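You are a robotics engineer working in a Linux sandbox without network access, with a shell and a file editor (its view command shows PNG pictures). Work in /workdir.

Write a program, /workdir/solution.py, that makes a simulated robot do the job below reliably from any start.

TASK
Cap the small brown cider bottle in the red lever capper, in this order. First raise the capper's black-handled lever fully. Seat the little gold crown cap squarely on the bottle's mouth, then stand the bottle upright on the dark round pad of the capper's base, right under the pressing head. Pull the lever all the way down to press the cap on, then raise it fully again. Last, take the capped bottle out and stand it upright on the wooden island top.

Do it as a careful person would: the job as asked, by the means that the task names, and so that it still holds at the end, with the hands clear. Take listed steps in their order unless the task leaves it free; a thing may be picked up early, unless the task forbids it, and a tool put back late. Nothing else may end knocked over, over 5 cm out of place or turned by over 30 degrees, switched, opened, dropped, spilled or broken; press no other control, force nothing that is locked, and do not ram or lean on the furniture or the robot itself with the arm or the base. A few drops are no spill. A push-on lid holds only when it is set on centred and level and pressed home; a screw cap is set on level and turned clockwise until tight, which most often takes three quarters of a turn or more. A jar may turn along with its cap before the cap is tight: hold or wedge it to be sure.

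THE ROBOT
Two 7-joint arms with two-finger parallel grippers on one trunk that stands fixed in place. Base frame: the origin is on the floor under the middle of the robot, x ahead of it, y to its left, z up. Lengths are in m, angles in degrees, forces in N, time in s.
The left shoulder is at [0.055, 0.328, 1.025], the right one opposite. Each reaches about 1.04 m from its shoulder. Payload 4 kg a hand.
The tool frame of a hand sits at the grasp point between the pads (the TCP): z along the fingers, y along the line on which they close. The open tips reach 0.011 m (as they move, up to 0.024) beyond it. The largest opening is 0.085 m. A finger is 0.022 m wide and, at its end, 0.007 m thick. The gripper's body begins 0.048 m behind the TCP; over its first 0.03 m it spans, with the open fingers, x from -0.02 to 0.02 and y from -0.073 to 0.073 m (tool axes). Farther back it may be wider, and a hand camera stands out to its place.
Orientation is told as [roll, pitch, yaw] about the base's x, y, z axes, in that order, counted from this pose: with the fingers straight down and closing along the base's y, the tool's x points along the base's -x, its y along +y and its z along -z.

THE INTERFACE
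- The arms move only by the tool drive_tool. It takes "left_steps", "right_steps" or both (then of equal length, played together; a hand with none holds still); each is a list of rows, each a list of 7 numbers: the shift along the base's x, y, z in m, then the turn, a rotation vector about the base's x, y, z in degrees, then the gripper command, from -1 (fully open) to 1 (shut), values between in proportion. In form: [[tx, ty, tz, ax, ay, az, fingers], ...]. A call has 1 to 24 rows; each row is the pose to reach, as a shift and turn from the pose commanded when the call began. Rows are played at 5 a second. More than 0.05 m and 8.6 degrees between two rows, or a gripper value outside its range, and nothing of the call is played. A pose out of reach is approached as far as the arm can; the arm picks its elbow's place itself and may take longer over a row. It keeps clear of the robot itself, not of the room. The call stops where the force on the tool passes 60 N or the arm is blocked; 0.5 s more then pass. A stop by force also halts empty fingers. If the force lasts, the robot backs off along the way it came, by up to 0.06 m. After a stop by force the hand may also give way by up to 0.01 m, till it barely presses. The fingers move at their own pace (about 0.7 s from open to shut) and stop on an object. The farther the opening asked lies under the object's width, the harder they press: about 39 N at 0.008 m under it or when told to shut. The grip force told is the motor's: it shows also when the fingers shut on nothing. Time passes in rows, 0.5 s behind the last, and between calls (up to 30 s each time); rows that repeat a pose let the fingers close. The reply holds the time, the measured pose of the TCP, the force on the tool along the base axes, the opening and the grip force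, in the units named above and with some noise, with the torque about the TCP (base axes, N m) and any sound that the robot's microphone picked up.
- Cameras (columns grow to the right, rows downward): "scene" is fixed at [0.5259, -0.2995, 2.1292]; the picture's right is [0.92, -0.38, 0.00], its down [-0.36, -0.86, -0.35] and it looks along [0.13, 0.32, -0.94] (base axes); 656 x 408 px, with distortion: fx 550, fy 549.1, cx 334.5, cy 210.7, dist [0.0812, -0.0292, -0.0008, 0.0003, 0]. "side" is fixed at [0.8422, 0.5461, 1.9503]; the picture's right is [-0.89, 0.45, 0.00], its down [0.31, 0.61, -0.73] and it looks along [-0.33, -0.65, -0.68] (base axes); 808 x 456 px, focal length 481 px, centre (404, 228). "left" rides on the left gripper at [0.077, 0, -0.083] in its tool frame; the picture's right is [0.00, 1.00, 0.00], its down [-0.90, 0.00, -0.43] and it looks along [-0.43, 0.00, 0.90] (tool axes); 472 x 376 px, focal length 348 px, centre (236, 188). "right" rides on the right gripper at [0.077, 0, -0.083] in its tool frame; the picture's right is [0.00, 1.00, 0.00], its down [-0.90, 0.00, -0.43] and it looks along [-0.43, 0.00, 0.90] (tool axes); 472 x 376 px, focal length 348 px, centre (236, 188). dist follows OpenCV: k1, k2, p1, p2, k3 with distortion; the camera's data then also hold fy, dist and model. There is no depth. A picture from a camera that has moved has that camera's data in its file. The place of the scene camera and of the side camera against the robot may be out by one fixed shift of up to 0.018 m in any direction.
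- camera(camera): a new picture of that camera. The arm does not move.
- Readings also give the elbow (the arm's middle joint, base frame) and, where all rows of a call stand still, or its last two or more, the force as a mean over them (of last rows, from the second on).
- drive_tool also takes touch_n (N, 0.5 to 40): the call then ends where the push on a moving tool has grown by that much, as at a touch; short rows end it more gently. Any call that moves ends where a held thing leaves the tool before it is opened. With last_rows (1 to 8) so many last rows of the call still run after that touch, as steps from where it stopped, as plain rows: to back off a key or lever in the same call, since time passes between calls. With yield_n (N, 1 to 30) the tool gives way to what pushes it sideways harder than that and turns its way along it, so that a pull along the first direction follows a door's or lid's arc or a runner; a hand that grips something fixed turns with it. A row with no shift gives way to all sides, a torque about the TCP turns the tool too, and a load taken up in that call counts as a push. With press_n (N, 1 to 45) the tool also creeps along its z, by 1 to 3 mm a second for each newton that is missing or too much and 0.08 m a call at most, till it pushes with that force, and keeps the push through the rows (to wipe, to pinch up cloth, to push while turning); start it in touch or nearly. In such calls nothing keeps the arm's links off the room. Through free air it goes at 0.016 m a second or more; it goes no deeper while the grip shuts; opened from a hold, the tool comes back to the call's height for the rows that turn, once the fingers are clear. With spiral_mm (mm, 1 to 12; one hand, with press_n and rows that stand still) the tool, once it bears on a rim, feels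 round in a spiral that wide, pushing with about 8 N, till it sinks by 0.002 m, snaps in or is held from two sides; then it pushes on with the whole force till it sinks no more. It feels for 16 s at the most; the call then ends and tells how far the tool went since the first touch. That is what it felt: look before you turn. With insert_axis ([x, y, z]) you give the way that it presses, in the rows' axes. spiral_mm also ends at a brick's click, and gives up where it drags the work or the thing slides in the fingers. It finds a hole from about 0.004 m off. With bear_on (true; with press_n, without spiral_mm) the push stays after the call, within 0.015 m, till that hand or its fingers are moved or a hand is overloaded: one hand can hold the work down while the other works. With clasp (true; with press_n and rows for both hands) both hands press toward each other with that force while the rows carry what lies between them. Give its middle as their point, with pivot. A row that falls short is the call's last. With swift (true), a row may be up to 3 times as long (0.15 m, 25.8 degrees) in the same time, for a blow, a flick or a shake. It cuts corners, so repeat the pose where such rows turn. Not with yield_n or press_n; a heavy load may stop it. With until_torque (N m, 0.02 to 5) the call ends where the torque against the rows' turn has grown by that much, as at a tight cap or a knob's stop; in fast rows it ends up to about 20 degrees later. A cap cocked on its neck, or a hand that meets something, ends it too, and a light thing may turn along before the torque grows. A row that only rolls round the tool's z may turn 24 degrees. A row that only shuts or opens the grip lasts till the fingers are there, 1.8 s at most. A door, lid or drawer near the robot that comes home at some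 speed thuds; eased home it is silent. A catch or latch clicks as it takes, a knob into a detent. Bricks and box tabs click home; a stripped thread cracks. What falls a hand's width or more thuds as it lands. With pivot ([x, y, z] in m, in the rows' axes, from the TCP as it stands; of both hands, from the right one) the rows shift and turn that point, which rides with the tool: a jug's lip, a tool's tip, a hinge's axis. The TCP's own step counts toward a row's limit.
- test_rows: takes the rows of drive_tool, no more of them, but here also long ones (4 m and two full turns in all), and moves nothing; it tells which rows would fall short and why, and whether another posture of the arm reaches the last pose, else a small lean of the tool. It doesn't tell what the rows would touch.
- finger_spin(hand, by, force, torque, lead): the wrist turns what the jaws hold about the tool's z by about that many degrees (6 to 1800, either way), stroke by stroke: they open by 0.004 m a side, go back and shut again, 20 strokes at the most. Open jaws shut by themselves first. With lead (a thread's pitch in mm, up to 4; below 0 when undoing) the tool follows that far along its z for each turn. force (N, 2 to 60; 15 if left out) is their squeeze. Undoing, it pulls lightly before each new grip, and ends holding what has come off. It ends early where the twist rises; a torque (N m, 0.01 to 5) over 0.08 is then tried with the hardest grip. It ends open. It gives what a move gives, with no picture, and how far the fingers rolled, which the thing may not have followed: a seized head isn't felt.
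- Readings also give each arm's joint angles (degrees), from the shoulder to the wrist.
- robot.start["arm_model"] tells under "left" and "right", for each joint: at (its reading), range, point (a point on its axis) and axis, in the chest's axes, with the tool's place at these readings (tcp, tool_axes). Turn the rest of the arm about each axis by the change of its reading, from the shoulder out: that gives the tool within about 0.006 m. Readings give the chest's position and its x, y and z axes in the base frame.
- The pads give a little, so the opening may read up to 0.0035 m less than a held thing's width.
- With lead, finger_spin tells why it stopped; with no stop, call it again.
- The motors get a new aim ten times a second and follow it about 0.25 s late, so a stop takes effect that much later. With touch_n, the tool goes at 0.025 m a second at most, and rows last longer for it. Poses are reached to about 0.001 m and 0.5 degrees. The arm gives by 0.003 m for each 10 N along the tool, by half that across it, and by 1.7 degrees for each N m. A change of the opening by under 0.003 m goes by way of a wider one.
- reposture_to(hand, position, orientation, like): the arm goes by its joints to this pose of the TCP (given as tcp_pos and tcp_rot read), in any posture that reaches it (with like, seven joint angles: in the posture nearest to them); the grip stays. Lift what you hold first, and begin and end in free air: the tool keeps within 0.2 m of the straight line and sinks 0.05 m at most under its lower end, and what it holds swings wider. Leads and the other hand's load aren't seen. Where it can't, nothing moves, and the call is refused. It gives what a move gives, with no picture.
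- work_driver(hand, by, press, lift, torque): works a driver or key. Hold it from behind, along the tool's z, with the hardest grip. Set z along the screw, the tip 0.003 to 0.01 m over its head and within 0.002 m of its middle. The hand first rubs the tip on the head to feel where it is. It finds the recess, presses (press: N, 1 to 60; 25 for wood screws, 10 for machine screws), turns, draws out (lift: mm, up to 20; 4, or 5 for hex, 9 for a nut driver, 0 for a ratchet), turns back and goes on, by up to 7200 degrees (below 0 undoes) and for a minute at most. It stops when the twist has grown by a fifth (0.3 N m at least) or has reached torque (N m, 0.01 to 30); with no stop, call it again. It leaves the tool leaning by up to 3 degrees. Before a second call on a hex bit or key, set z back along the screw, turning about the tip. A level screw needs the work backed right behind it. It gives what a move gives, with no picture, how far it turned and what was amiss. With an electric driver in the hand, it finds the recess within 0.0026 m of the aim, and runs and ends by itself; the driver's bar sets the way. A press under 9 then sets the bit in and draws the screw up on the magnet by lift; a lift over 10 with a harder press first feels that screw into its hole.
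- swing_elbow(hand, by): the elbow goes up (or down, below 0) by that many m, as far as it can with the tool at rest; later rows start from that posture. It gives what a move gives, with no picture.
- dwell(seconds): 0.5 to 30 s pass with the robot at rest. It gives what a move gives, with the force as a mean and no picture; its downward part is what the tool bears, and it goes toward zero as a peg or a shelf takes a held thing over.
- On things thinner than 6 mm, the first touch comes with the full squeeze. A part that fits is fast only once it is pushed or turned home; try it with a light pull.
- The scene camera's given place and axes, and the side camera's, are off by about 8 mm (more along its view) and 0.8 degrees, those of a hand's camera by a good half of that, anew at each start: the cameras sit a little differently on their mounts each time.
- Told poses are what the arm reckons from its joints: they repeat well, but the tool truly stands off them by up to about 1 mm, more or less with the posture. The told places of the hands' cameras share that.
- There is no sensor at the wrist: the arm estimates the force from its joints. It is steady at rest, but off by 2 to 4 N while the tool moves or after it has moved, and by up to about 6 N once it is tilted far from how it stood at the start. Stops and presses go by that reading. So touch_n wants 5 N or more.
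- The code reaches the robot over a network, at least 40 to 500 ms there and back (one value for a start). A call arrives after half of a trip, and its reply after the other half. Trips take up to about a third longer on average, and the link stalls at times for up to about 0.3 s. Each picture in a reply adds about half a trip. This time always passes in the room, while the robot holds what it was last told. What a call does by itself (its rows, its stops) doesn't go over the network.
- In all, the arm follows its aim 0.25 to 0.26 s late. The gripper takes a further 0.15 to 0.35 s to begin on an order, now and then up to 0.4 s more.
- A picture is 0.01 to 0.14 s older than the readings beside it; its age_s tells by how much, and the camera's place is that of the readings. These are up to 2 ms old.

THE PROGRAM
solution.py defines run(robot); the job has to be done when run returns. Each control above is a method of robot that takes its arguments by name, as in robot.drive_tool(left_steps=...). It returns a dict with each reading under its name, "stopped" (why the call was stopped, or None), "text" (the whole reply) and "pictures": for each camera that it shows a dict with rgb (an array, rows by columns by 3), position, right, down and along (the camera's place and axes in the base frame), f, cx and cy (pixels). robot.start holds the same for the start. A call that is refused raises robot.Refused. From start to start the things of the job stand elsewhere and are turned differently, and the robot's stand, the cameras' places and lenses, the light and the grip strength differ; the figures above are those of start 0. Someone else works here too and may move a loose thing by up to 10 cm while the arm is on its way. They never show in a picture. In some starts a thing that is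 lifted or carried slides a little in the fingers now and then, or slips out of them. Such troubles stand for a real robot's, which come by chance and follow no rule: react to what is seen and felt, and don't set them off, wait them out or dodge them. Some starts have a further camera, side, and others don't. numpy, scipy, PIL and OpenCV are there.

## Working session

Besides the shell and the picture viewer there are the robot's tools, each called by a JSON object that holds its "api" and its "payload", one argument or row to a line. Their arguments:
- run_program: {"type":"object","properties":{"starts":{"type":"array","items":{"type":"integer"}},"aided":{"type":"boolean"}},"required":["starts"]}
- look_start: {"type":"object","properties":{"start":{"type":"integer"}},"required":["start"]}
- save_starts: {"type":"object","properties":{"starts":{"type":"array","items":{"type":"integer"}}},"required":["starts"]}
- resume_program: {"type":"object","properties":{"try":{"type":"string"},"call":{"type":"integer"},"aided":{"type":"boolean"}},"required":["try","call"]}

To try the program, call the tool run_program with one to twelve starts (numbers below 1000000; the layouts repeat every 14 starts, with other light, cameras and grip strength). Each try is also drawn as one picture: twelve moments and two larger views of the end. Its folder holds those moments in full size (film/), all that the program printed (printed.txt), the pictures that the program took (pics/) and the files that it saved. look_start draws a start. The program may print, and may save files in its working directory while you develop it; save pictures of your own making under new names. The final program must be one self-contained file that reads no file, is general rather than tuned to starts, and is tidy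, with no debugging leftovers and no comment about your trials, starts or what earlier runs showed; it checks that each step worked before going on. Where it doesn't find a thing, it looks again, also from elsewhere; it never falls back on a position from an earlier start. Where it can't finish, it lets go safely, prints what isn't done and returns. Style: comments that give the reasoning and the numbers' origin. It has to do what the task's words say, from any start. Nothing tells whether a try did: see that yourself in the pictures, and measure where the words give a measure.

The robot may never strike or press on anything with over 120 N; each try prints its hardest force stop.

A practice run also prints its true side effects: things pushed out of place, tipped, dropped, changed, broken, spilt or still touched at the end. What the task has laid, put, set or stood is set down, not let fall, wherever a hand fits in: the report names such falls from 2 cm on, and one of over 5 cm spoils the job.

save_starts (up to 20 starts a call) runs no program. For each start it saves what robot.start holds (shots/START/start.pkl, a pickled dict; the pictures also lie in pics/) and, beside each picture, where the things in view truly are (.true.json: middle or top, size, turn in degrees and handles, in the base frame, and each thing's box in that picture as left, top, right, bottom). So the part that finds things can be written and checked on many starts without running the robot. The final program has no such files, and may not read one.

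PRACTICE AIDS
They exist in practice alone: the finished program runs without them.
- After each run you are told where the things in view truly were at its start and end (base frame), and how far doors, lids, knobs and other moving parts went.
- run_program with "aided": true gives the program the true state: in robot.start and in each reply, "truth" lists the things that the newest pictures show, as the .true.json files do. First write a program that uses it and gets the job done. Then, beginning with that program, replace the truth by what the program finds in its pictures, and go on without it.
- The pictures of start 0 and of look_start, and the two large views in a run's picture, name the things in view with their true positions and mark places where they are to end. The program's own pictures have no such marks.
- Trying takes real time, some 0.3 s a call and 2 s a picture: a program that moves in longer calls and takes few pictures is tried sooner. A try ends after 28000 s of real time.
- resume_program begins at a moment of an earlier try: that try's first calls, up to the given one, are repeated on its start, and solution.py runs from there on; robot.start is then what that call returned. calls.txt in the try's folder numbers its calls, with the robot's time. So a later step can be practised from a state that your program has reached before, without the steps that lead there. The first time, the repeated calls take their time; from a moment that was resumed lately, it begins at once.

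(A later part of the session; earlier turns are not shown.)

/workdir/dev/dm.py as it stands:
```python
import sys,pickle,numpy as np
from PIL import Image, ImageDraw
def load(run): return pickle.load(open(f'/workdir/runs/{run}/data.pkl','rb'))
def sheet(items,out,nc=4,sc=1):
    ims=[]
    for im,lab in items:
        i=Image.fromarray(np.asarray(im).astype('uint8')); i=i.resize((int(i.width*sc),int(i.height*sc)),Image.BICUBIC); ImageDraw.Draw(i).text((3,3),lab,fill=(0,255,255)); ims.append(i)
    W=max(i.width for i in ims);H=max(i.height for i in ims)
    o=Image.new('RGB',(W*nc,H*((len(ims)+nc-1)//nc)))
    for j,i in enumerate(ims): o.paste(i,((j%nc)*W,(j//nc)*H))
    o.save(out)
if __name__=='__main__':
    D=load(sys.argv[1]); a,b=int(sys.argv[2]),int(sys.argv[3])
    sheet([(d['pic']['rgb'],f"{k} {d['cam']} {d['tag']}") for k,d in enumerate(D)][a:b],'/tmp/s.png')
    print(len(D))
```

View /tmp/s2.png

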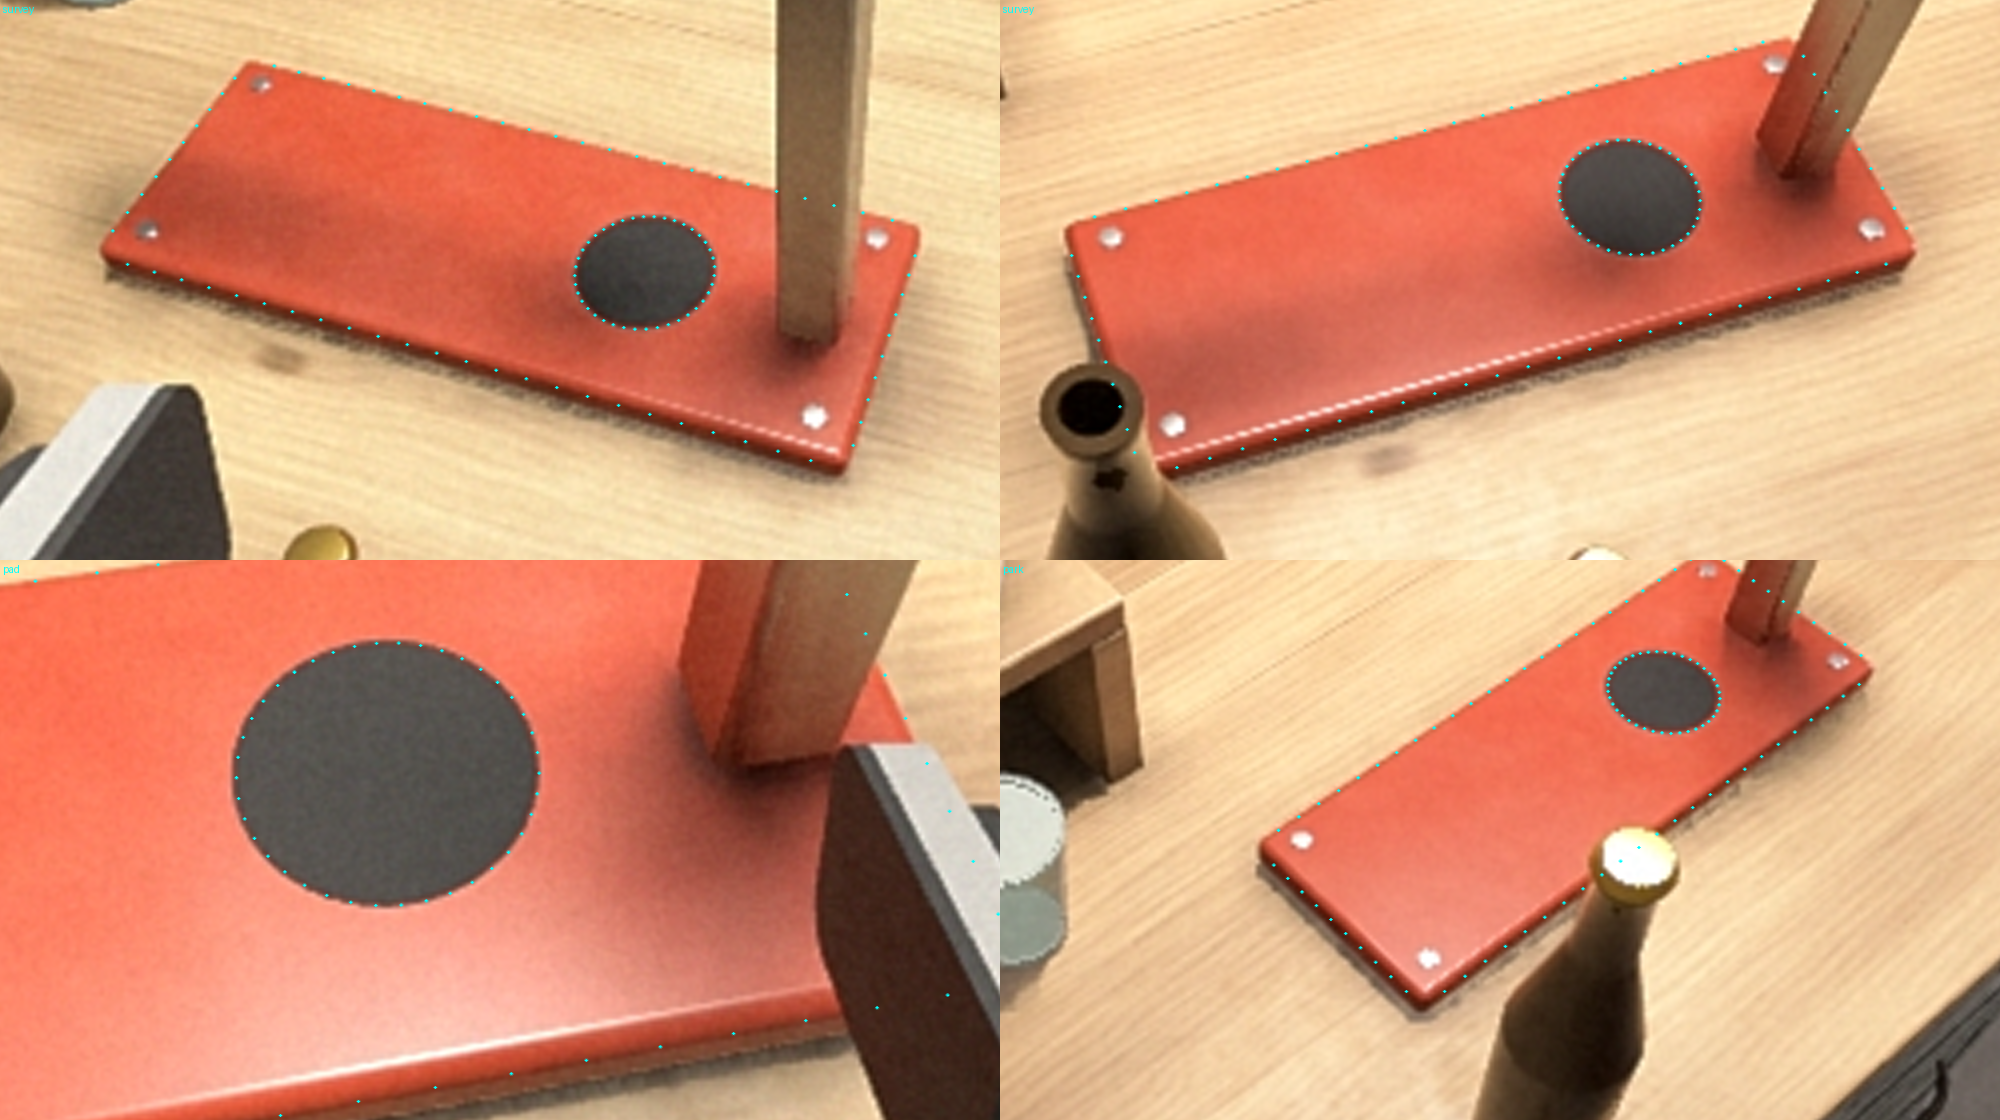

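```bash
cd /workdir && ls -la . dev sol runs && cat sol/motion.py sol/core.py
```

```text
.:
total 48
drwxr-xr-x  8 agent agent 4096 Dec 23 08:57 .
drwxr-xr-x 22 root  root  4096 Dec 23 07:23 ..
drwxr-xr-x  2 agent agent 4096 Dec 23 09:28 dev
drwxr-xr-x  2 agent agent 4096 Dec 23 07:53 pics
drwxr-xr-x 29 agent agent 4096 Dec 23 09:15 runs
drwxr-xr-x 22 agent agent 4096 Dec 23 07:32 shots
drwxr-xr-x  2 agent agent 4096 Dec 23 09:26 sol
-rw-r--r--  1 agent agent 9789 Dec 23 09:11 solution.py
drwxr-xr-x  3 agent agent 4096 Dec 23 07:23 start0
-rw-r--r--  1 agent agent 1066 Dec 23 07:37 tab.py

dev:
total 104
drwxr-xr-x 2 agent agent 4096 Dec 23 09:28 .
drwxr-xr-x 8 agent agent 4096 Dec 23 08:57 ..
-rw-r--r-- 1 agent agent 3300 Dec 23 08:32 base.py
-rw-r--r-- 1 agent agent  799 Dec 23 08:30 crop.py
-rw-r--r-- 1 agent agent  798 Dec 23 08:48 dm.py
-rw-r--r-- 1 agent agent  926 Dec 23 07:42 e1.py
-rw-r--r-- 1 agent agent 4466 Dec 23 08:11 e2.py
-rw-r--r-- 1 agent agent  860 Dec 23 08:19 e2h.py
-rw-r--r-- 1 agent agent 1267 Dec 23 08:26 e3.py
-rw-r--r-- 1 agent agent 5665 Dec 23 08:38 e4.py
-rw-r--r-- 1 agent agent  815 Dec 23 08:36 e5.py
-rw-r--r-- 1 agent agent 6484 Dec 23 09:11 e6.py
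-rw-r--r-- 1 agent agent 1996 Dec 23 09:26 g1.py
-rw-r--r-- 1 agent agent 3433 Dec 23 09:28 g2.pkl
-rw-r--r-- 1 agent agent 7240 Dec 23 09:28 g2.py
-rw-r--r-- 1 agent agent 1744 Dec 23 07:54 k2.py
-rw-r--r-- 1 agent agent 1054 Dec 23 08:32 k3.py
-rw-r--r-- 1 agent agent 2060 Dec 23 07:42 kin.py
-rw-r--r-- 1 agent agent 1058 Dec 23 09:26 lab.py
-rw-r--r-- 1 agent agent 2486 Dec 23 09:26 m0.pkl
-rw-r--r-- 1 agent agent  518 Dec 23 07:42 mont.py
-rw-r--r-- 1 agent agent  339 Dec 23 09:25 tagsheet.py

runs:
total 116
drwxr-xr-x 29 agent agent 4096 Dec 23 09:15 .
drwxr-xr-x  8 agent agent 4096 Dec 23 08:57 ..
drwxr-xr-x  4 agent agent 4096 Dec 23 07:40 002_start0
drwxr-xr-x  4 agent agent 4096 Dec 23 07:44 003_start0
drwxr-xr-x  4 agent agent 4096 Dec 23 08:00 004_start0
drwxr-xr-x  4 agent agent 4096 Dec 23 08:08 005_start0
drwxr-xr-x  4 agent agent 4096 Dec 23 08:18 006_start0
drwxr-xr-x  4 agent agent 4096 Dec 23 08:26 007_start0
drwxr-xr-x  4 agent agent 4096 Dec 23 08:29 008_start0
drwxr-xr-x  4 agent agent 4096 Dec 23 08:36 009_start10
drwxr-xr-x  4 agent agent 4096 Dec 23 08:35 009_start7
drwxr-xr-x  4 agent agent 4096 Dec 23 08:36 009_start9
drwxr-xr-x  4 agent agent 4096 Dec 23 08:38 010_start7
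drwxr-xr-x  4 agent agent 4096 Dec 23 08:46 011_start10
drwxr-xr-x  4 agent agent 4096 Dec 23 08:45 011_start7
drwxr-xr-x  4 agent agent 4096 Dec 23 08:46 011_start9
drwxr-xr-x  4 agent agent 4096 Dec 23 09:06 012_start109
drwxr-xr-x  4 agent agent 4096 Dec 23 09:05 012_start119
drwxr-xr-x  4 agent agent 4096 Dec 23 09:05 012_start122
drwxr-xr-x  4 agent agent 4096 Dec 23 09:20 013_start140
drwxr-xr-x  4 agent agent 4096 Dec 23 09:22 013_start141
drwxr-xr-x  4 agent agent 4096 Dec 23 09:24 013_start142
drwxr-xr-x  4 agent agent 4096 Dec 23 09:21 013_start143
drwxr-xr-x  4 agent agent 4096 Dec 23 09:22 013_start144
drwxr-xr-x  4 agent agent 4096 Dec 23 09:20 013_start145
drwxr-xr-x  4 agent agent 4096 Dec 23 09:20 013_start146
drwxr-xr-x  4 agent agent 4096 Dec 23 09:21 013_start149
drwxr-xr-x  4 agent agent 4096 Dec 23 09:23 013_start152
drwxr-xr-x  4 agent agent 4096 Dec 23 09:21 013_start153

sol:
total 16
drwxr-xr-x 2 agent agent 4096 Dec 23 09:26 .
drwxr-xr-x 8 agent agent 4096 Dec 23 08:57 ..
-rw-r--r-- 1 agent agent 2702 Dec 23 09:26 core.py
-rw-r--r-- 1 agent agent 3305 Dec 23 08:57 motion.py
import numpy as np, cv2, pickle
from scipy.spatial.transform import Rotation
UP = np.array([0.0, 0.0, 1.0])
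DOWNWARD = np.diag([-1.0, 1.0, -1.0])
FULL_OPENING = 0.085
class Trouble(Exception):
    pass
def turn(vector):
    return Rotation.from_rotvec(vector).as_matrix()
def heading(azimuth):
    return np.array([np.cos(np.radians(azimuth)), np.sin(np.radians(azimuth)), 0.0])
def tool_axes(azimuth, dip):
    c, s = np.cos(np.radians(dip)), np.sin(np.radians(dip))
    z = c * heading(azimuth) - s * UP
    x = s * heading(azimuth) + c * UP
    return np.column_stack([x, np.cross(z, x), z])
class Arm:
    def __init__(self, robot, side):
        self.robot, self.side = robot, side
        self.read(robot.start)
        self.aim, self.aim_axes = self.place, self.axes
        self.opening = FULL_OPENING
        self.shoulder=np.array([0.055,0.328 if side=='left' else -0.328,1.025])
    def read(self, reply):
        self.reply=reply
        self.place = np.array(reply[self.side + "_tcp_pos"])
        self.axes = Rotation.from_euler("xyz", reply[self.side + "_tcp_rot"], degrees=True).as_matrix() @ DOWNWARD
        self.width = reply[self.side + "_width"]
        self.force = np.array(reply[self.side + "_wrist_force"])
    def play(self, poses):
        for first in range(0, len(poses), 24):
            part = poses[first:first + 24]
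            fingers = 1 - 2 * self.opening / FULL_OPENING
            rows = [[*(place - self.aim).tolist(), *Rotation.from_matrix(axes @ self.aim_axes.T).as_rotvec(degrees=True).tolist(), fingers] for place, axes in part]
            reply = self.robot.drive_tool(**{self.side + "_steps": rows})
            self.read(reply)
            if reply["stopped"] or any("out of reach" in key for key in reply):
                print('STOP',reply['stopped'],[k for k in reply if 'reach' in k])
                self.aim, self.aim_axes = self.place, self.axes
                return False
            self.aim, self.aim_axes = part[-1]
        return True
    def line(self, place, axes=None, step=0.04, swing=7.):
        axes = self.aim_axes if axes is None else axes
        shift = np.asarray(place, float) - self.aim
        twist = Rotation.from_matrix(axes @ self.aim_axes.T).as_rotvec()
        count = int(np.ceil(max(1, np.linalg.norm(shift) / step, np.degrees(np.linalg.norm(twist)) / swing)))
        return self.play([(self.aim + shift * k / count, turn(twist * k / count) @ self.aim_axes) for k in range(1, count + 1)])
    def grip(self, opening):
        self.opening=opening
        return self.play([(self.aim,self.aim_axes)]*2)
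    def reposture(self,place,axes,like):
        self.read(self.robot.reposture_to(hand=self.side,position=list(map(float,place)),orientation=Rotation.from_matrix(axes@DOWNWARD.T).as_euler('xyz',degrees=True).tolist(),like=like))
        self.aim,self.aim_axes=np.array(place,float),axes
    def show(self,tag):
        print(f"{tag:10s} {self.side[0]} t{self.reply['t']:.0f}",self.place.round(3),'F',self.force,'w',self.width,'J',np.round(self.reply[self.side+'_joint angles']).astype(int).tolist(),'E',np.round(self.reply[self.side+'_elbow'],2),'err',((self.place-self.aim)*1000).round(1),round(np.degrees(Rotation.from_matrix(self.axes@self.aim_axes.T).magnitude()),1),file=LOG,flush=True)
LOG=open('log.txt','w')
import cv2
import numpy as np
from scipy.ndimage import gaussian_filter1d
from scipy.spatial.transform import Rotation

UP = np.array([0.0, 0.0, 1.0])
DOWNWARD = np.diag([-1.0, 1.0, -1.0])


def turn(vector):
    return Rotation.from_rotvec(vector).as_matrix()


def heading(azimuth):
    return np.array([np.cos(np.radians(azimuth)), np.sin(np.radians(azimuth)), 0.0])


def unit(vectors):
    return vectors / (np.linalg.norm(vectors, axis=-1, keepdims=True) + 1e-12)


def sample(image, pixels):
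    flat = np.asarray(pixels, np.float32).reshape(-1, 2)
    rows = -(-len(flat) // 1024)
    padded = np.resize(flat, (rows, 1024, 2))
    values = cv2.remap(image, padded, None, cv2.INTER_LINEAR, borderMode=cv2.BORDER_REPLICATE)
    return values.reshape(rows * 1024, -1)[:len(flat)].reshape(pixels.shape[:-1] + image.shape[2:])


class View:
    def __init__(self, picture, place, axes):
        self.rgb = picture["rgb"].astype(np.float32)
        self.focal = picture["f"]
        self.centre = np.array([picture["cx"], picture["cy"]]) - 0.5
        self.place, self.axes = place, axes
        self.free = np.zeros(self.rgb.shape[:2], np.float32)
        self.free[2:-2, 2:-2] = 1

    def pixels(self, points):
        local = (points - self.place) @ self.axes
        return self.centre + self.focal * local[..., :2] / np.maximum(local[..., 2:], 1e-3)

    def shows(self, pixels):
        return sample(self.free, pixels) > 0.99

    def normals(self, points, along):
        tangent = unit(self.pixels(points + 1e-4 * along) - self.pixels(points))
        return np.stack([tangent[..., 1], -tangent[..., 0]], axis=-1)


def nearest_edges(view, pixels, normals, shades, reach):
    steps = np.arange(-reach - 3, reach + 3.01, 0.5)
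    tangents = normals[:, ::-1] * [-1, 1]
    lines = pixels[:, None] + steps[:, None] * normals[:, None]
    profiles = sum(sample(view.rgb, lines + side * tangents[:, None]) for side in (-1, 0, 1)) / 3
    slopes = 2 * gaussian_filter1d(profiles, 1.6, axis=1, order=1)
    signed = np.einsum("nkc,nc->nk", slopes, shades)
    strength = np.where(shades.any(axis=1)[:, None], signed, np.linalg.norm(slopes, axis=2) / np.sqrt(3))
    before, here, after = strength[:, :-2], strength[:, 1:-1], strength[:, 2:]
    steps = steps[1:-1]
    peaks = (here >= before) & (here > after) & (np.abs(steps) <= reach)
    merit = np.where(peaks, here * np.exp(-0.5 * (steps / reach) ** 2), 0)
    best = np.arange(len(pixels)), merit.argmax(axis=1)
    curve = np.minimum(before[best] - 2 * here[best] + after[best], -1e-6)
    offsets = steps[best[1]] + 0.25 * np.clip((before[best] - after[best]) / curve, -1, 1)
    return offsets, np.where(merit[best] > 0, here[best], 0)
```

```bash
cd /workdir && cat dev/e6.py dev/lab.py
```

```text
a_=np.radians(25.5); CAM_P=np.array([0.077,0,-0.083]); CAM_Z=np.array([-np.sin(a_),0,np.cos(a_)])
def lever(piv,e,psi=28,r=0.25,bend=6,back=0.003):
    e,e2,psi=np.radians([e,e+bend,psi]); u=np.array([0,np.cos(e2),np.sin(e2)]); X=np.array([1.,0,0])
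    z=np.cos(psi)*X+np.sin(psi)*u; x=np.cos(psi)*u-np.sin(psi)*X
    return piv+r*np.array([0,np.cos(e),np.sin(e)])-back*z,np.column_stack([x,np.cross(z,x),z])
LS=([.42,.17,1.30],tool_axes(-18,42),[20,-20,0,94,0,54,0]); LP=([.47,.45,1.38],tool_axes(-40,35))
RS=([.46,-.27,1.31],tool_axes(18,25),[12,-24,5,104,-7,43,10]); RU=([.52,-.27,1.42],tool_axes(14,-20)); RP=([.52,-.42,1.36],tool_axes(-10,-15))
def run(robot):
    L,R=Arm(robot,'left'),Arm(robot,'right'); A={'left':L,'right':R}; D=[]
    T={t['name']:t for t in robot.start['truth']}
    def pic(c,tag):
        for t in robot.camera(camera='scene')['truth'] if tag.endswith('*') else []: T[t['name']]=t
        r=robot.camera(camera=c); tt=r['truth']
        for t in tt: T[t['name']]=t
        D.append(dict(tag=tag.strip('*'),cam=c,pic=r['pictures'][c],truth=pickle.loads(pickle.dumps(T)),seen=[t['name'] for t in tt],read={k:v for k,v in A[c].reply.items() if k not in('pictures','truth')}))
        pickle.dump(D,open('data.pkl','wb')); A[c].show(tag)
    P=lambda n,k:np.array(T[n][k])
    def st(tag): print(tag,[(T[n]['centre'],T[n].get('now',T[n].get('tilt'))) for n in ('bottle capper lever','crown cap','small cider bottle')],L.width,R.width,file=None if tag in('cap moved','lost','dropped','out done') else LOG)
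    for h in ('left','right'): D.append(dict(tag='start',cam=h,pic=robot.start['pictures'][h],truth=dict(T),seen=[],read={k:v for k,v in robot.start.items() if k not in('pictures','truth')}))
    R.reposture(*RS); L.reposture(*LS); pic('right','survey'); pic('left','survey'); st('survey')
    piv=P('bottle capper lever','pivot')
    R.line(*RU); R.show('RU'); R.line(*lever(piv,-8,back=0.09)); pic('right','lever_pre')
    R.line(*lever(piv,-8),step=0.02); R.grip(0.029)
    def up(e0,tag):
        R.play([lever(piv,e) for e in np.linspace(e0,88,21)[1:]]+[lever(piv,e) for e in (89.5,90.5,90.5,90.5)]); R.show('top')
        R.grip(0.085); R.line(*lever(piv,90,back=0.10)); pic('right',tag)
    up(-8,'lever_top'); R.line(*RP); R.show('park')
    Q=tool_axes(-20,65); fwd=heading(-20)
    for attempt in range(4):
        pic('left','survey*'); cap=P('crown cap','centre'); bot=P('small cider bottle','centre')
        if cap[2]<0.8: print('cap lost'); return
        az=np.degrees(np.arctan2(cap[1]-0.328,cap[0]-0.055))*0.7; fwd=heading(az)
        for dip in (65,60,55,50):
            Q=tool_axes(az,dip); view=lambda d:cap-Q@CAM_Z*d-Q@CAM_P
            if np.linalg.norm(view(0.27)-0.3095*Q[:,2]-L.shoulder)<0.69: break
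        off=Q@np.array([-0.010,0,0.0215])
        L.line([0.5,cap[1]+0.05,1.2],Q); L.opening=0.04
        L.line(view(0.27)); pic('left','cap_far'); cap=P('crown cap','centre')
        L.line(view(0.17)); pic('left','cap_near')
        if np.linalg.norm(cap-P('crown cap','centre'))>0.01: st('cap moved'); L.line([0.5,cap[1]+0.05,1.2]); L.line(*LS[:2]); continue
        pc=cap-off-0.003*fwd; pc[2]=cap[2]-0.003-off[2]
        L.line(pc+[0,0,0.01]); L.line(pc-[0,0,0.002],step=0.004); L.show('table')
        pc[2]=L.place[2]+0.001; L.line(pc); pic('left','cap_at')
        L.grip(0.022); ok=L.line(pc+[0,0,0.03],step=0.01); pic('left','cap_held')
        pm=lambda:np.r_[(pc+P('small cider bottle mouth','top')-cap)[:2],pc[2]+1.103-cap[2]]
        via=pc+(pm()-pc)*0.4; via[2]=pm()[2]+0.03
        ok=ok and L.width>0.027 and L.line(via) and L.line(pm()+[0,0,0.06]-0.035*fwd)
        if ok: pic('left','mouth_far'); ok=L.line(pm()+[0,0,0.02]-0.035*fwd,step=0.02)
        if ok: pic('left','mouth_near'); ok=L.line(pm()+[0,0,0.02]-0.035*fwd,step=0.02)
        st('carried')
        if not ok or L.width<0.027: pic('left','lost*'); st('lost'); L.opening=0.085; L.line(np.r_[L.aim[:2]*.5+[.25,.1],1.2]); L.line(*LS[:2]); continue
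        p=pm(); p[:2]+=(P('small cider bottle mouth','top')-P('crown cap','centre'))[:2]-0.035*fwd[:2]
        L.line(p+[0,0,0.008],step=0.01); L.line(p-[0,0,0.002],step=0.003); pic('left','seat')
        L.grip(0.05); L.line(p+[0,0,0.02],step=0.01); L.line(p+[0,0,0.025]-0.035*fwd,step=0.02); pic('left','seated'); st('seated')
        break
    L.opening=0.085; L.line(L.aim+[-0.04,0,0.06]); L.line(*LP); pic('left','park')
    DIP=8
    def far(foot,az): return np.r_[(foot-0.16*heading(az))[:2],1.20],tool_axes(az,DIP)
    def carry(src,az,dst,az2,tag):
        Q=tool_axes(az,DIP); h=heading(az)
        R.line(*far(src,az)); pic('right',tag+'_far')
        for k,(back,z) in enumerate(((0.12,0.205),(0.09,0.10),(0.058,0.10),(0.004,0.10))):
            src=np.r_[P('small cider bottle','centre')[:2],src[2]]
            R.line(src-back*h+[0,0,z],step=0.02); pic('right',tag+'_near%d'%k)
        R.grip(0); pic('right',tag+'_held')
        Q2=tool_axes(az2,DIP); p=R.aim.copy(); p[2]=0.995; ok=R.line(p,step=0.005)
        p2=dst-0.004*heading(az2); p2[2]=0.995
        if tag=='in': ok=ok and R.line(p2+[-0.05,0.02,0],Q2,step=0.015,swing=4) and R.line(p2,step=0.015)
        else: ok=ok and R.line(p+[-0.05,0.02,0],step=0.015) and R.line(p2,Q2,step=0.015,swing=4)
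        pic('right',tag+'_over'); pic('left',tag+'_over'); st(tag+' over')
        if not ok: pic('left','dropped*'); st('dropped'); return False
        p2[2]=dst[2]+0.10-0.003; R.line(p2,step=0.003); R.show('down')
        R.grip(0.085); R.line(dst-0.09*heading(az2)+[0,0,0.10],step=0.02); R.line(dst-0.12*heading(az2)+[0,0,0.205]); pic('right',tag+'_after'); R.line(*far(dst,az2)); pic('right',tag+'_after2'); st(tag+' done'); return True
    home=P('small cider bottle mouth','top'); home[2]=0.86; pad=P('bottle capper bottle stand','top')
    azh=np.degrees(np.arctan2(home[1]+0.328,home[0]-0.055))
    R.line(*far(pad,-10)); R.line(pad-0.11*heading(-10)+[0,0,0.16],tool_axes(-10,25)); pic('right','pad'); R.line(*far(pad,-10))
    if not carry(home,azh,pad,-10,'in'): return
    piv=P('bottle capper lever','pivot')
    R.line(*lever(piv,90,back=0.10)); pic('right','lever_top'); R.line(*lever(piv,90),step=0.02); R.grip(0.029)
    R.play([lever(piv,e) for e in np.linspace(90,3,20)[1:]]); R.play([lever(piv,e) for e in np.arange(2,-9,-1)]+[lever(piv,-8.5)]*4); R.show('press'); pic('left','pressing'); st('press')
    up(-8.5,'lever_top2')
    carry(pad,-10,home,azh,'out'); R.line(*RP); R.show('park'); pic('left','end')
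import sys,glob,pickle,os
sys.path.insert(0,'/workdir/dev'); sys.path.insert(0,'/workdir/sol')
from dm import sheet,load
import numpy as np, cv2
from scipy.spatial.transform import Rotation
np.set_printoptions(precision=2,suppress=True,linewidth=220)
RUNS=[f.split('/')[-2] for f in sorted(glob.glob('/workdir/runs/01[23]*/data.pkl'))]
def toolpose(d):
    h=d['cam']; r=d['read']; return np.array(r[h+'_tcp_pos']),Rotation.from_euler('xyz',r[h+'_tcp_rot'],degrees=True).as_matrix()@np.diag([-1,1,-1.])
a=np.radians(25.5); CR=np.column_stack([[0,1,0],[-np.cos(a),0,-np.sin(a)],[-np.sin(a),0,np.cos(a)]]); CP=np.array([0.077,0,-0.083])
def draw(rgb,px,sc=3,cols=None,box=None):
    im=cv2.resize(np.asarray(rgb).astype('uint8'),None,fx=sc,fy=sc,interpolation=cv2.INTER_CUBIC)
    for k,p in enumerate(px):
        if np.abs(p).max()<2000: cv2.circle(im,tuple(np.round(((p+.5)*sc-.5)*16).astype(int).tolist()),16,(0,255,255) if cols is None or cols[k] else (255,0,255),-1,cv2.LINE_AA,4)
    if box: im=im[box[1]*sc:box[3]*sc,box[0]*sc:box[2]*sc]
    return im
```

```bash
cd /workdir && cat dev/g1.py dev/g2.py dev/dm.py dev/tagsheet.py
```

```text
from lab import *
from core import *
GREY=np.ones(3)/3
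def seg(a,b,n,shade=(0,0,0)):
    a,b=np.array(a,float),np.array(b,float); t=(np.arange(n)[:,None]+.5)/n
    return np.hstack([a+(b-a)*t,np.tile(unit(b-a),(n,1)),np.tile(shade,(n,1))])
G0=dict(a=0.011,y0=0.0425,y1=0.0442,y2=0.050,z0=-0.0265,z1=0.011,a2=-0.011,z2=0.011,y3=0.0425,y1b=0.0442,y2b=0.050)
def fingers(g):
    out=[]
    a,y0,y1,y2,z0,z1,a2,z2,y3,y1b,y2b=[g[k] for k in G0]
    for s in (-1,1):
        out+=[seg((a,s*y1b,z0+.001),(a,s*y1,z1-.001),24,-s*GREY),seg((a,s*y2b,z0+.001),(a,s*y2,z1-.001),20),
          seg((a,s*(y0+.001),z1),(a,s*(y2-.001),z1),8),seg((a,s*(y1+.001),z0),(a,s*(y2-.001),z0),8),
          seg((0.007,s*y0,z2),(-0.006,s*y0,z2),8),seg((a2,s*y3,z0+.002),(a2,s*y3,z1-.007),12)]
    return np.vstack(out)
def coarse(view,m):
    grey=cv2.GaussianBlur(view.rgb,(0,0),1.3); gx,gy=cv2.Sobel(grey,-1,1,0)/8,cv2.Sobel(grey,-1,0,1)/8
    n=view.normals(m[:,:3],m[:,3:6]); best=np.zeros(3)
    for span,step in ((0.012,0.0008),(0.0008,0.0002)):
        r=np.arange(-span,span+1e-9,step); S=best+np.stack(np.meshgrid(r,r,r),-1).reshape(-1,3); sc=[]
        for part in np.array_split(S,10):
            px=view.pixels(m[None,:,:3]-part[:,None]); g=sample(gx,px)*n[:,:1]+sample(gy,px)*n[:,1:]
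            st=np.where(m[:,6:].any(1),(g*m[:,6:]).sum(-1),np.linalg.norm(g,axis=-1)/3**.5)
            sc.append((np.tanh(st/12)*view.shows(px)).mean(1))
        sc=np.concatenate(sc); best=S[sc.argmax()]
    return best,sc.max()
if __name__=='__main__':
    it=[]; M={}
    for run in RUNS:
        D=load(run)
        for h in ('left','right'):
            d=[d for d in D if d['cam']==h and d['tag']=='survey'][0]
            v=View(d['pic'],CP,CR); m=fingers(G0); s,sc=coarse(v,m); print(run,h,s*1000,round(sc,2)); M[run,h]=np.r_[s,0,0,0]
            v.place=CP+s; it.append((draw(v.rgb,v.pixels(m[:,:3]),2,box=(0,220,472,376)),run+h))
    sheet(it[:12],'/tmp/s1.png',2); pickle.dump(M,open('/workdir/dev/m0.pkl','wb'))
from lab import *
from core import *
import g1
from g1 import seg,GREY
RED=np.array([1.,-1,0])/2
G=dict(g1.G0); G.update(z1=0.0078,z2=0.0108,y1=0.044,y1b=0.044,y2=.0491,y2b=.0491,a2=-0.011)
G.update(pw=0.069,pl=0.189,pz=0.019,pwb=0.070,plb=0.19,pzb=0.002,pc=0.155,pr=0.0333,padz=0.02,
  br=0.0305,bs=0.13,bn=0.193,bnr=0.0125,bl=0.0136,bh=0.0087,cb=0.0152,ct=0.0125,ch=0.006,
  rr=0.0075,hr=0.0115,h0=0.2046,h1=0.315,k0=-0.0053,k1=0.004,r0=-0.001,r1=-0.005)
FIX=('y0','a')
def ring(c,r,n,shade=(0,0,0),t0=0,t1=2*np.pi):
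    t=t0+(t1-t0)*(np.arange(n)+.5)/n; d=np.column_stack([np.cos(t),np.sin(t),0*t])
    return np.hstack([c+r*d,np.cross(UP,d),np.tile(shade,(n,1))])
def plate(g,o,eye,eye0,pad=True):
    out=[]; c=o+[0,g['pc'],0]
    for n,hw,hl,k in (((1,0,0),'pw','pl',24),((-1,0,0),'pw','pl',24),((0,1,0),'pl','pw',10),((0,-1,0),'pl','pw',10)):
        n=np.array(n,float); t=np.cross(UP,n); b=(eye0-c)@n>G[hw]
        m=c+n*g[hw+'b'*int(b)]+UP*g['pz'+'b'*int(b)]; L=G[hl]-0.008
        out.append(seg(m-t*L,m+t*L,k,RED))
    if pad: out.append(ring(o+[0,0.085,g['padz']],g['pr'],40,-RED))
    return np.vstack(out)
def cone(a,b,ra,rb,eye,n,shade=(0,0,0),t0=0.05,t1=0.95):
    ax=unit(b-a); L=np.linalg.norm(b-a); e=eye-a; h=e@ax; D=np.linalg.norm(e-h*ax); u=(e-h*ax)/D; w=np.cross(ax,u)
    c=np.clip((ra-h*(ra-rb)/L)/D,-.999,.999); out=[]
    for s in (1,-1):
        d=c*u+s*np.sqrt(1-c*c)*w; p,q=a+ra*d,b+rb*d; p,q=p+(q-p)*t0,p+(q-p)*t1
        out.append(seg(p,q,n,shade) if s>0 else seg(q,p,n,shade))
    return np.vstack(out)
def bottle(g,o,eye):
    P=lambda z:o+UP*z
    return np.vstack([cone(P(0.005),P(g['bs']),g['br'],g['br'],eye,20),cone(P(g['bs']),P(g['bn']),g['br'],g['bnr'],eye,16),cone(P(g['bn']),P(0.23),g['bnr'],g['bnr'],eye,10)])
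def mouth(g,o): return np.vstack([ring(o+UP*.24,g['bh'],32,-GREY),ring(o+UP*.24,g['bl'],32)])
def cap(g,o): return np.vstack([ring(o,g['cb'],32,(0,0,1)),ring(o+UP*g['ch'],g['ct'],32,-GREY)])
def lever(g,piv,e,eye):
    e=np.radians(e); u=np.array([0,np.cos(e),np.sin(e)]); n=np.array([0,-np.sin(e),np.cos(e)]); P=lambda a,b:piv+a*u+b*n
    a,b=P(g['h0'],g['k0']),P(g['h1'],g['k1'])
    ax=unit(b-a); v=unit(np.cross(ax,eye-b)); f=np.cross(v,ax)
    ends=[]
    for p in (a,b):
        s=1 if (p is a or (eye-b)@ax<0) else -1
        q=p+f*g['hr']*0.97; ends.append(seg(q-v*.004,q+v*.004,5))
    return np.vstack([cone(a,b,g['hr'],g['hr'],eye,24),cone(P(0.04,g['r0']),P(0.2,g['r1']),g['rr'],g['rr'],eye,24,t0=.5)]+ends)
def model(g,d,eye,eye0):
    T=d['truth']; t=d['tag']; piv=np.array(T['bottle capper lever']['pivot']); o=piv-UP*.3; out=[]
    bo=np.array(T['small cider bottle']['centre'])-UP*.12; co=np.array(T['crown cap']['centre'])-UP*.003
    if t in('survey','pad','park'): out.append(plate(g,o,eye,eye0))
    if t in('lever_pre','lever_top') or (t=='survey' and d['cam']=='right'): out.append(lever(g,piv,2-T['bottle capper lever']['now'],eye))
    if t in('in_near0','in_near1','out_near0','in_far','in_near2'): out.append(bottle(g,bo,eye))
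    if t in('mouth_far','mouth_near'): out.append(mouth(g,bo))
    if t in('cap_far','cap_near'): out.append(cap(g,co))
    return np.vstack(out)
TAGS=('survey','pad','park','lever_pre','lever_top','in_near0','in_near1','out_near0','in_far','mouth_far','mouth_near','cap_far','cap_near')
def mkview(d,m,tool=False):
    p,Q=(np.zeros(3),np.eye(3)) if tool else toolpose(d); v=d.get('v') or View(d['pic'],0,0); d['v']=v
    v.place=p+Q@(CP+m[:3]); v.axes=Q@CR@turn(m[3:]); return v
def fingermask(d,m):
    v=mkview(d,m,True); w=d['read'][d['cam']+'_width']/2; tip=0.011+0.013*(1-(w/.0425)**2); mask=np.ones(v.rgb.shape[:2],np.uint8)
    for s in (-1,1):
        P=np.array([(x,s*y,z) for x in(-.012,.012) for y,z in((w-.001,tip+.001),(w+.009,tip+.001),(w+.03,tip-.04),(w-.001,tip-.06),(w+.06,tip-.06))])
        cv2.fillConvexPoly(mask,cv2.convexHull(v.pixels(P).astype(np.int32)),0)
    mask[:2]=mask[-2:]=0; mask[:,:2]=mask[:,-2:]=0; return mask.astype(np.float32)
if __name__=='__main__':
    M=pickle.load(open('g2.pkl','rb'))[1]; OBS={}
    for run in RUNS:
        D=load(run)
        for h in ('left','right'):
            if 0:
                s,_=g1.coarse(View([d for d in D if d['cam']==h and d['tag']=='survey'][0]['pic'],CP+M[run,h][:3],CR),g1.fingers(G)); M[run,h][:3]+=s
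            o=[];seen=set()
            for d in D:
                if d['cam']==h and d['tag'] in TAGS and d['tag'] not in seen: seen.add(d['tag']); o.append((d,False))
            o.append((dict(o[0][0]),True)); OBS[run,h]=o
        del D
    keys=[k for k in G if k not in FIX]; g=dict(G); cams=list(OBS)
    def pts(g,d,tool,m,eye0):
        v=mkview(d,m,tool); return v,(g1.fingers(g) if tool else model(g,d,v.place,eye0))
    for it,reach in enumerate((3,3,2,2,2,2,1.5,1.5)):
        N=len(keys)+6*len(cams); H=np.zeros((N,N)); b=np.zeros(N); stats={}
        for ci,c in enumerate(cams):
            m=M[c]
            for d,tool in OBS[c]:
                fm=None if tool else fingermask(d,m)
                eye0=mkview(d,m,tool).place.copy(); v,P=pts(g,d,tool,m,eye0)
                if fm is not None: v.free=fm
                px=v.pixels(P[:,:3]); n=v.normals(P[:,:3],P[:,3:6]); off,st=nearest_edges(v,px,n,P[:,6:],reach+(0 if tool else 1))
                ok=v.shows(px)&(st>2.5); sig=(0.25 if tool else 0.5+v.focal*0.0006/np.linalg.norm(P[:,:3]-v.place,axis=1))
                w=ok/(1+(off/(sig*max(1,reach/1.5)))**2)/sig**2*(1 if tool else 0.2)
                J=np.zeros((len(P),N))
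                for k,key in enumerate(keys):
                    if (key in g1.G0)!=tool: continue
                    v2,P2=pts({**g,key:g[key]+1e-5},d,tool,m,eye0); J[:,k]=((v2.pixels(P2[:,:3])-px)*n).sum(1)/1e-5
                for k in range(6):
                    v2,P2=pts(g,d,tool,m+1e-5*np.eye(6)[k],eye0); J[:,len(keys)+6*ci+k]=((v2.pixels(P2[:,:3])-px)*n).sum(1)/1e-5
                H+=J.T@(J*w[:,None]); b+=J.T@(w*off); stats.setdefault('fing' if tool else d['tag'],[]).append(np.median(np.abs(off[ok])) if ok.any() else np.nan)
        x=np.r_[[g[k]-G[k] for k in keys],np.concatenate([M[c] for c in cams])]; pr=np.r_[np.full(len(keys),.003),np.tile([.005]*3+[.008]*3,len(cams))]**-2
        dx=np.linalg.solve(H+np.diag(pr),b-pr*x)
        for k,key in enumerate(keys): g[key]+=dx[k]
        for ci,c in enumerate(cams): M[c]=M[c]+dx[len(keys)+6*ci:][:6]
    print({k:round(float(np.nanmean(s)),2) for k,s in stats.items()}); print({k:round(float(v)*1000,2) for k,v in g.items()})
    A=np.array([np.r_[M[c][:3]*1000,np.degrees(M[c][3:])] for c in cams]); print('mean',A.mean(0),'sd',A.std(0))
    pickle.dump((g,M),open('g2.pkl','wb'))
    it=[]
    for c in cams[6:8]:
        for d,tool in OBS[c]:
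            v,P=pts(g,d,tool,M[c],mkview(d,M[c],tool).place.copy()); px=v.pixels(P[:,:3]); it.append((draw(v.rgb,px,1),d['tag']))
    sheet(it,'/tmp/s1.png',4)
    it=[]
    for c,tag,box in ((cams[7],'survey',(40,140,290,280)),(cams[6],'survey',(160,40,410,180)),(cams[7],'pad',(130,190,380,330)),(cams[6],'park',(170,60,420,200))):
        d=[d for d,t in OBS[c] if d['tag']==tag][0]; v,P=pts(g,d,False,M[c],mkview(d,M[c]).place.copy()); it.append((draw(v.rgb,v.pixels(P[:,:3]),4,box=box),tag))
    sheet(it,'/tmp/s2.png',2)
import sys,pickle,numpy as np
from PIL import Image, ImageDraw
def load(run): return pickle.load(open(f'/workdir/runs/{run}/data.pkl','rb'))
def sheet(items,out,nc=4,sc=1):
    ims=[]
    for im,lab in items:
        i=Image.fromarray(np.asarray(im).astype('uint8')); i=i.resize((int(i.width*sc),int(i.height*sc)),Image.BICUBIC); ImageDraw.Draw(i).text((3,3),lab,fill=(0,255,255)); ims.append(i)
    W=max(i.width for i in ims);H=max(i.height for i in ims)
    o=Image.new('RGB',(W*nc,H*((len(ims)+nc-1)//nc)))
    for j,i in enumerate(ims): o.paste(i,((j%nc)*W,(j//nc)*H))
    o.save(out)
if __name__=='__main__':
    D=load(sys.argv[1]); a,b=int(sys.argv[2]),int(sys.argv[3])
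    sheet([(d['pic']['rgb'],f"{k} {d['cam']} {d['tag']}") for k,d in enumerate(D)][a:b],'/tmp/s.png')
    print(len(D))
import sys,glob,pickle
sys.path.insert(0,'/workdir/dev')
from dm import *
cam,tag=sys.argv[1:3]; items=[]
for f in sorted(glob.glob('/workdir/runs/01[23]*/data.pkl')):
    for d in pickle.load(open(f,'rb')):
        if d['cam']==cam and d['tag']==tag: items.append((d['pic']['rgb'],f.split('/')[-2])); break
sheet(items[-12:],sys.argv[3])
```

```bash
cd /workdir/dev && python dm.py 013_start143 0 20 && cp /tmp/s.png /tmp/sa.png && python dm.py 013_start143 20 40
```

```text
41
41
```

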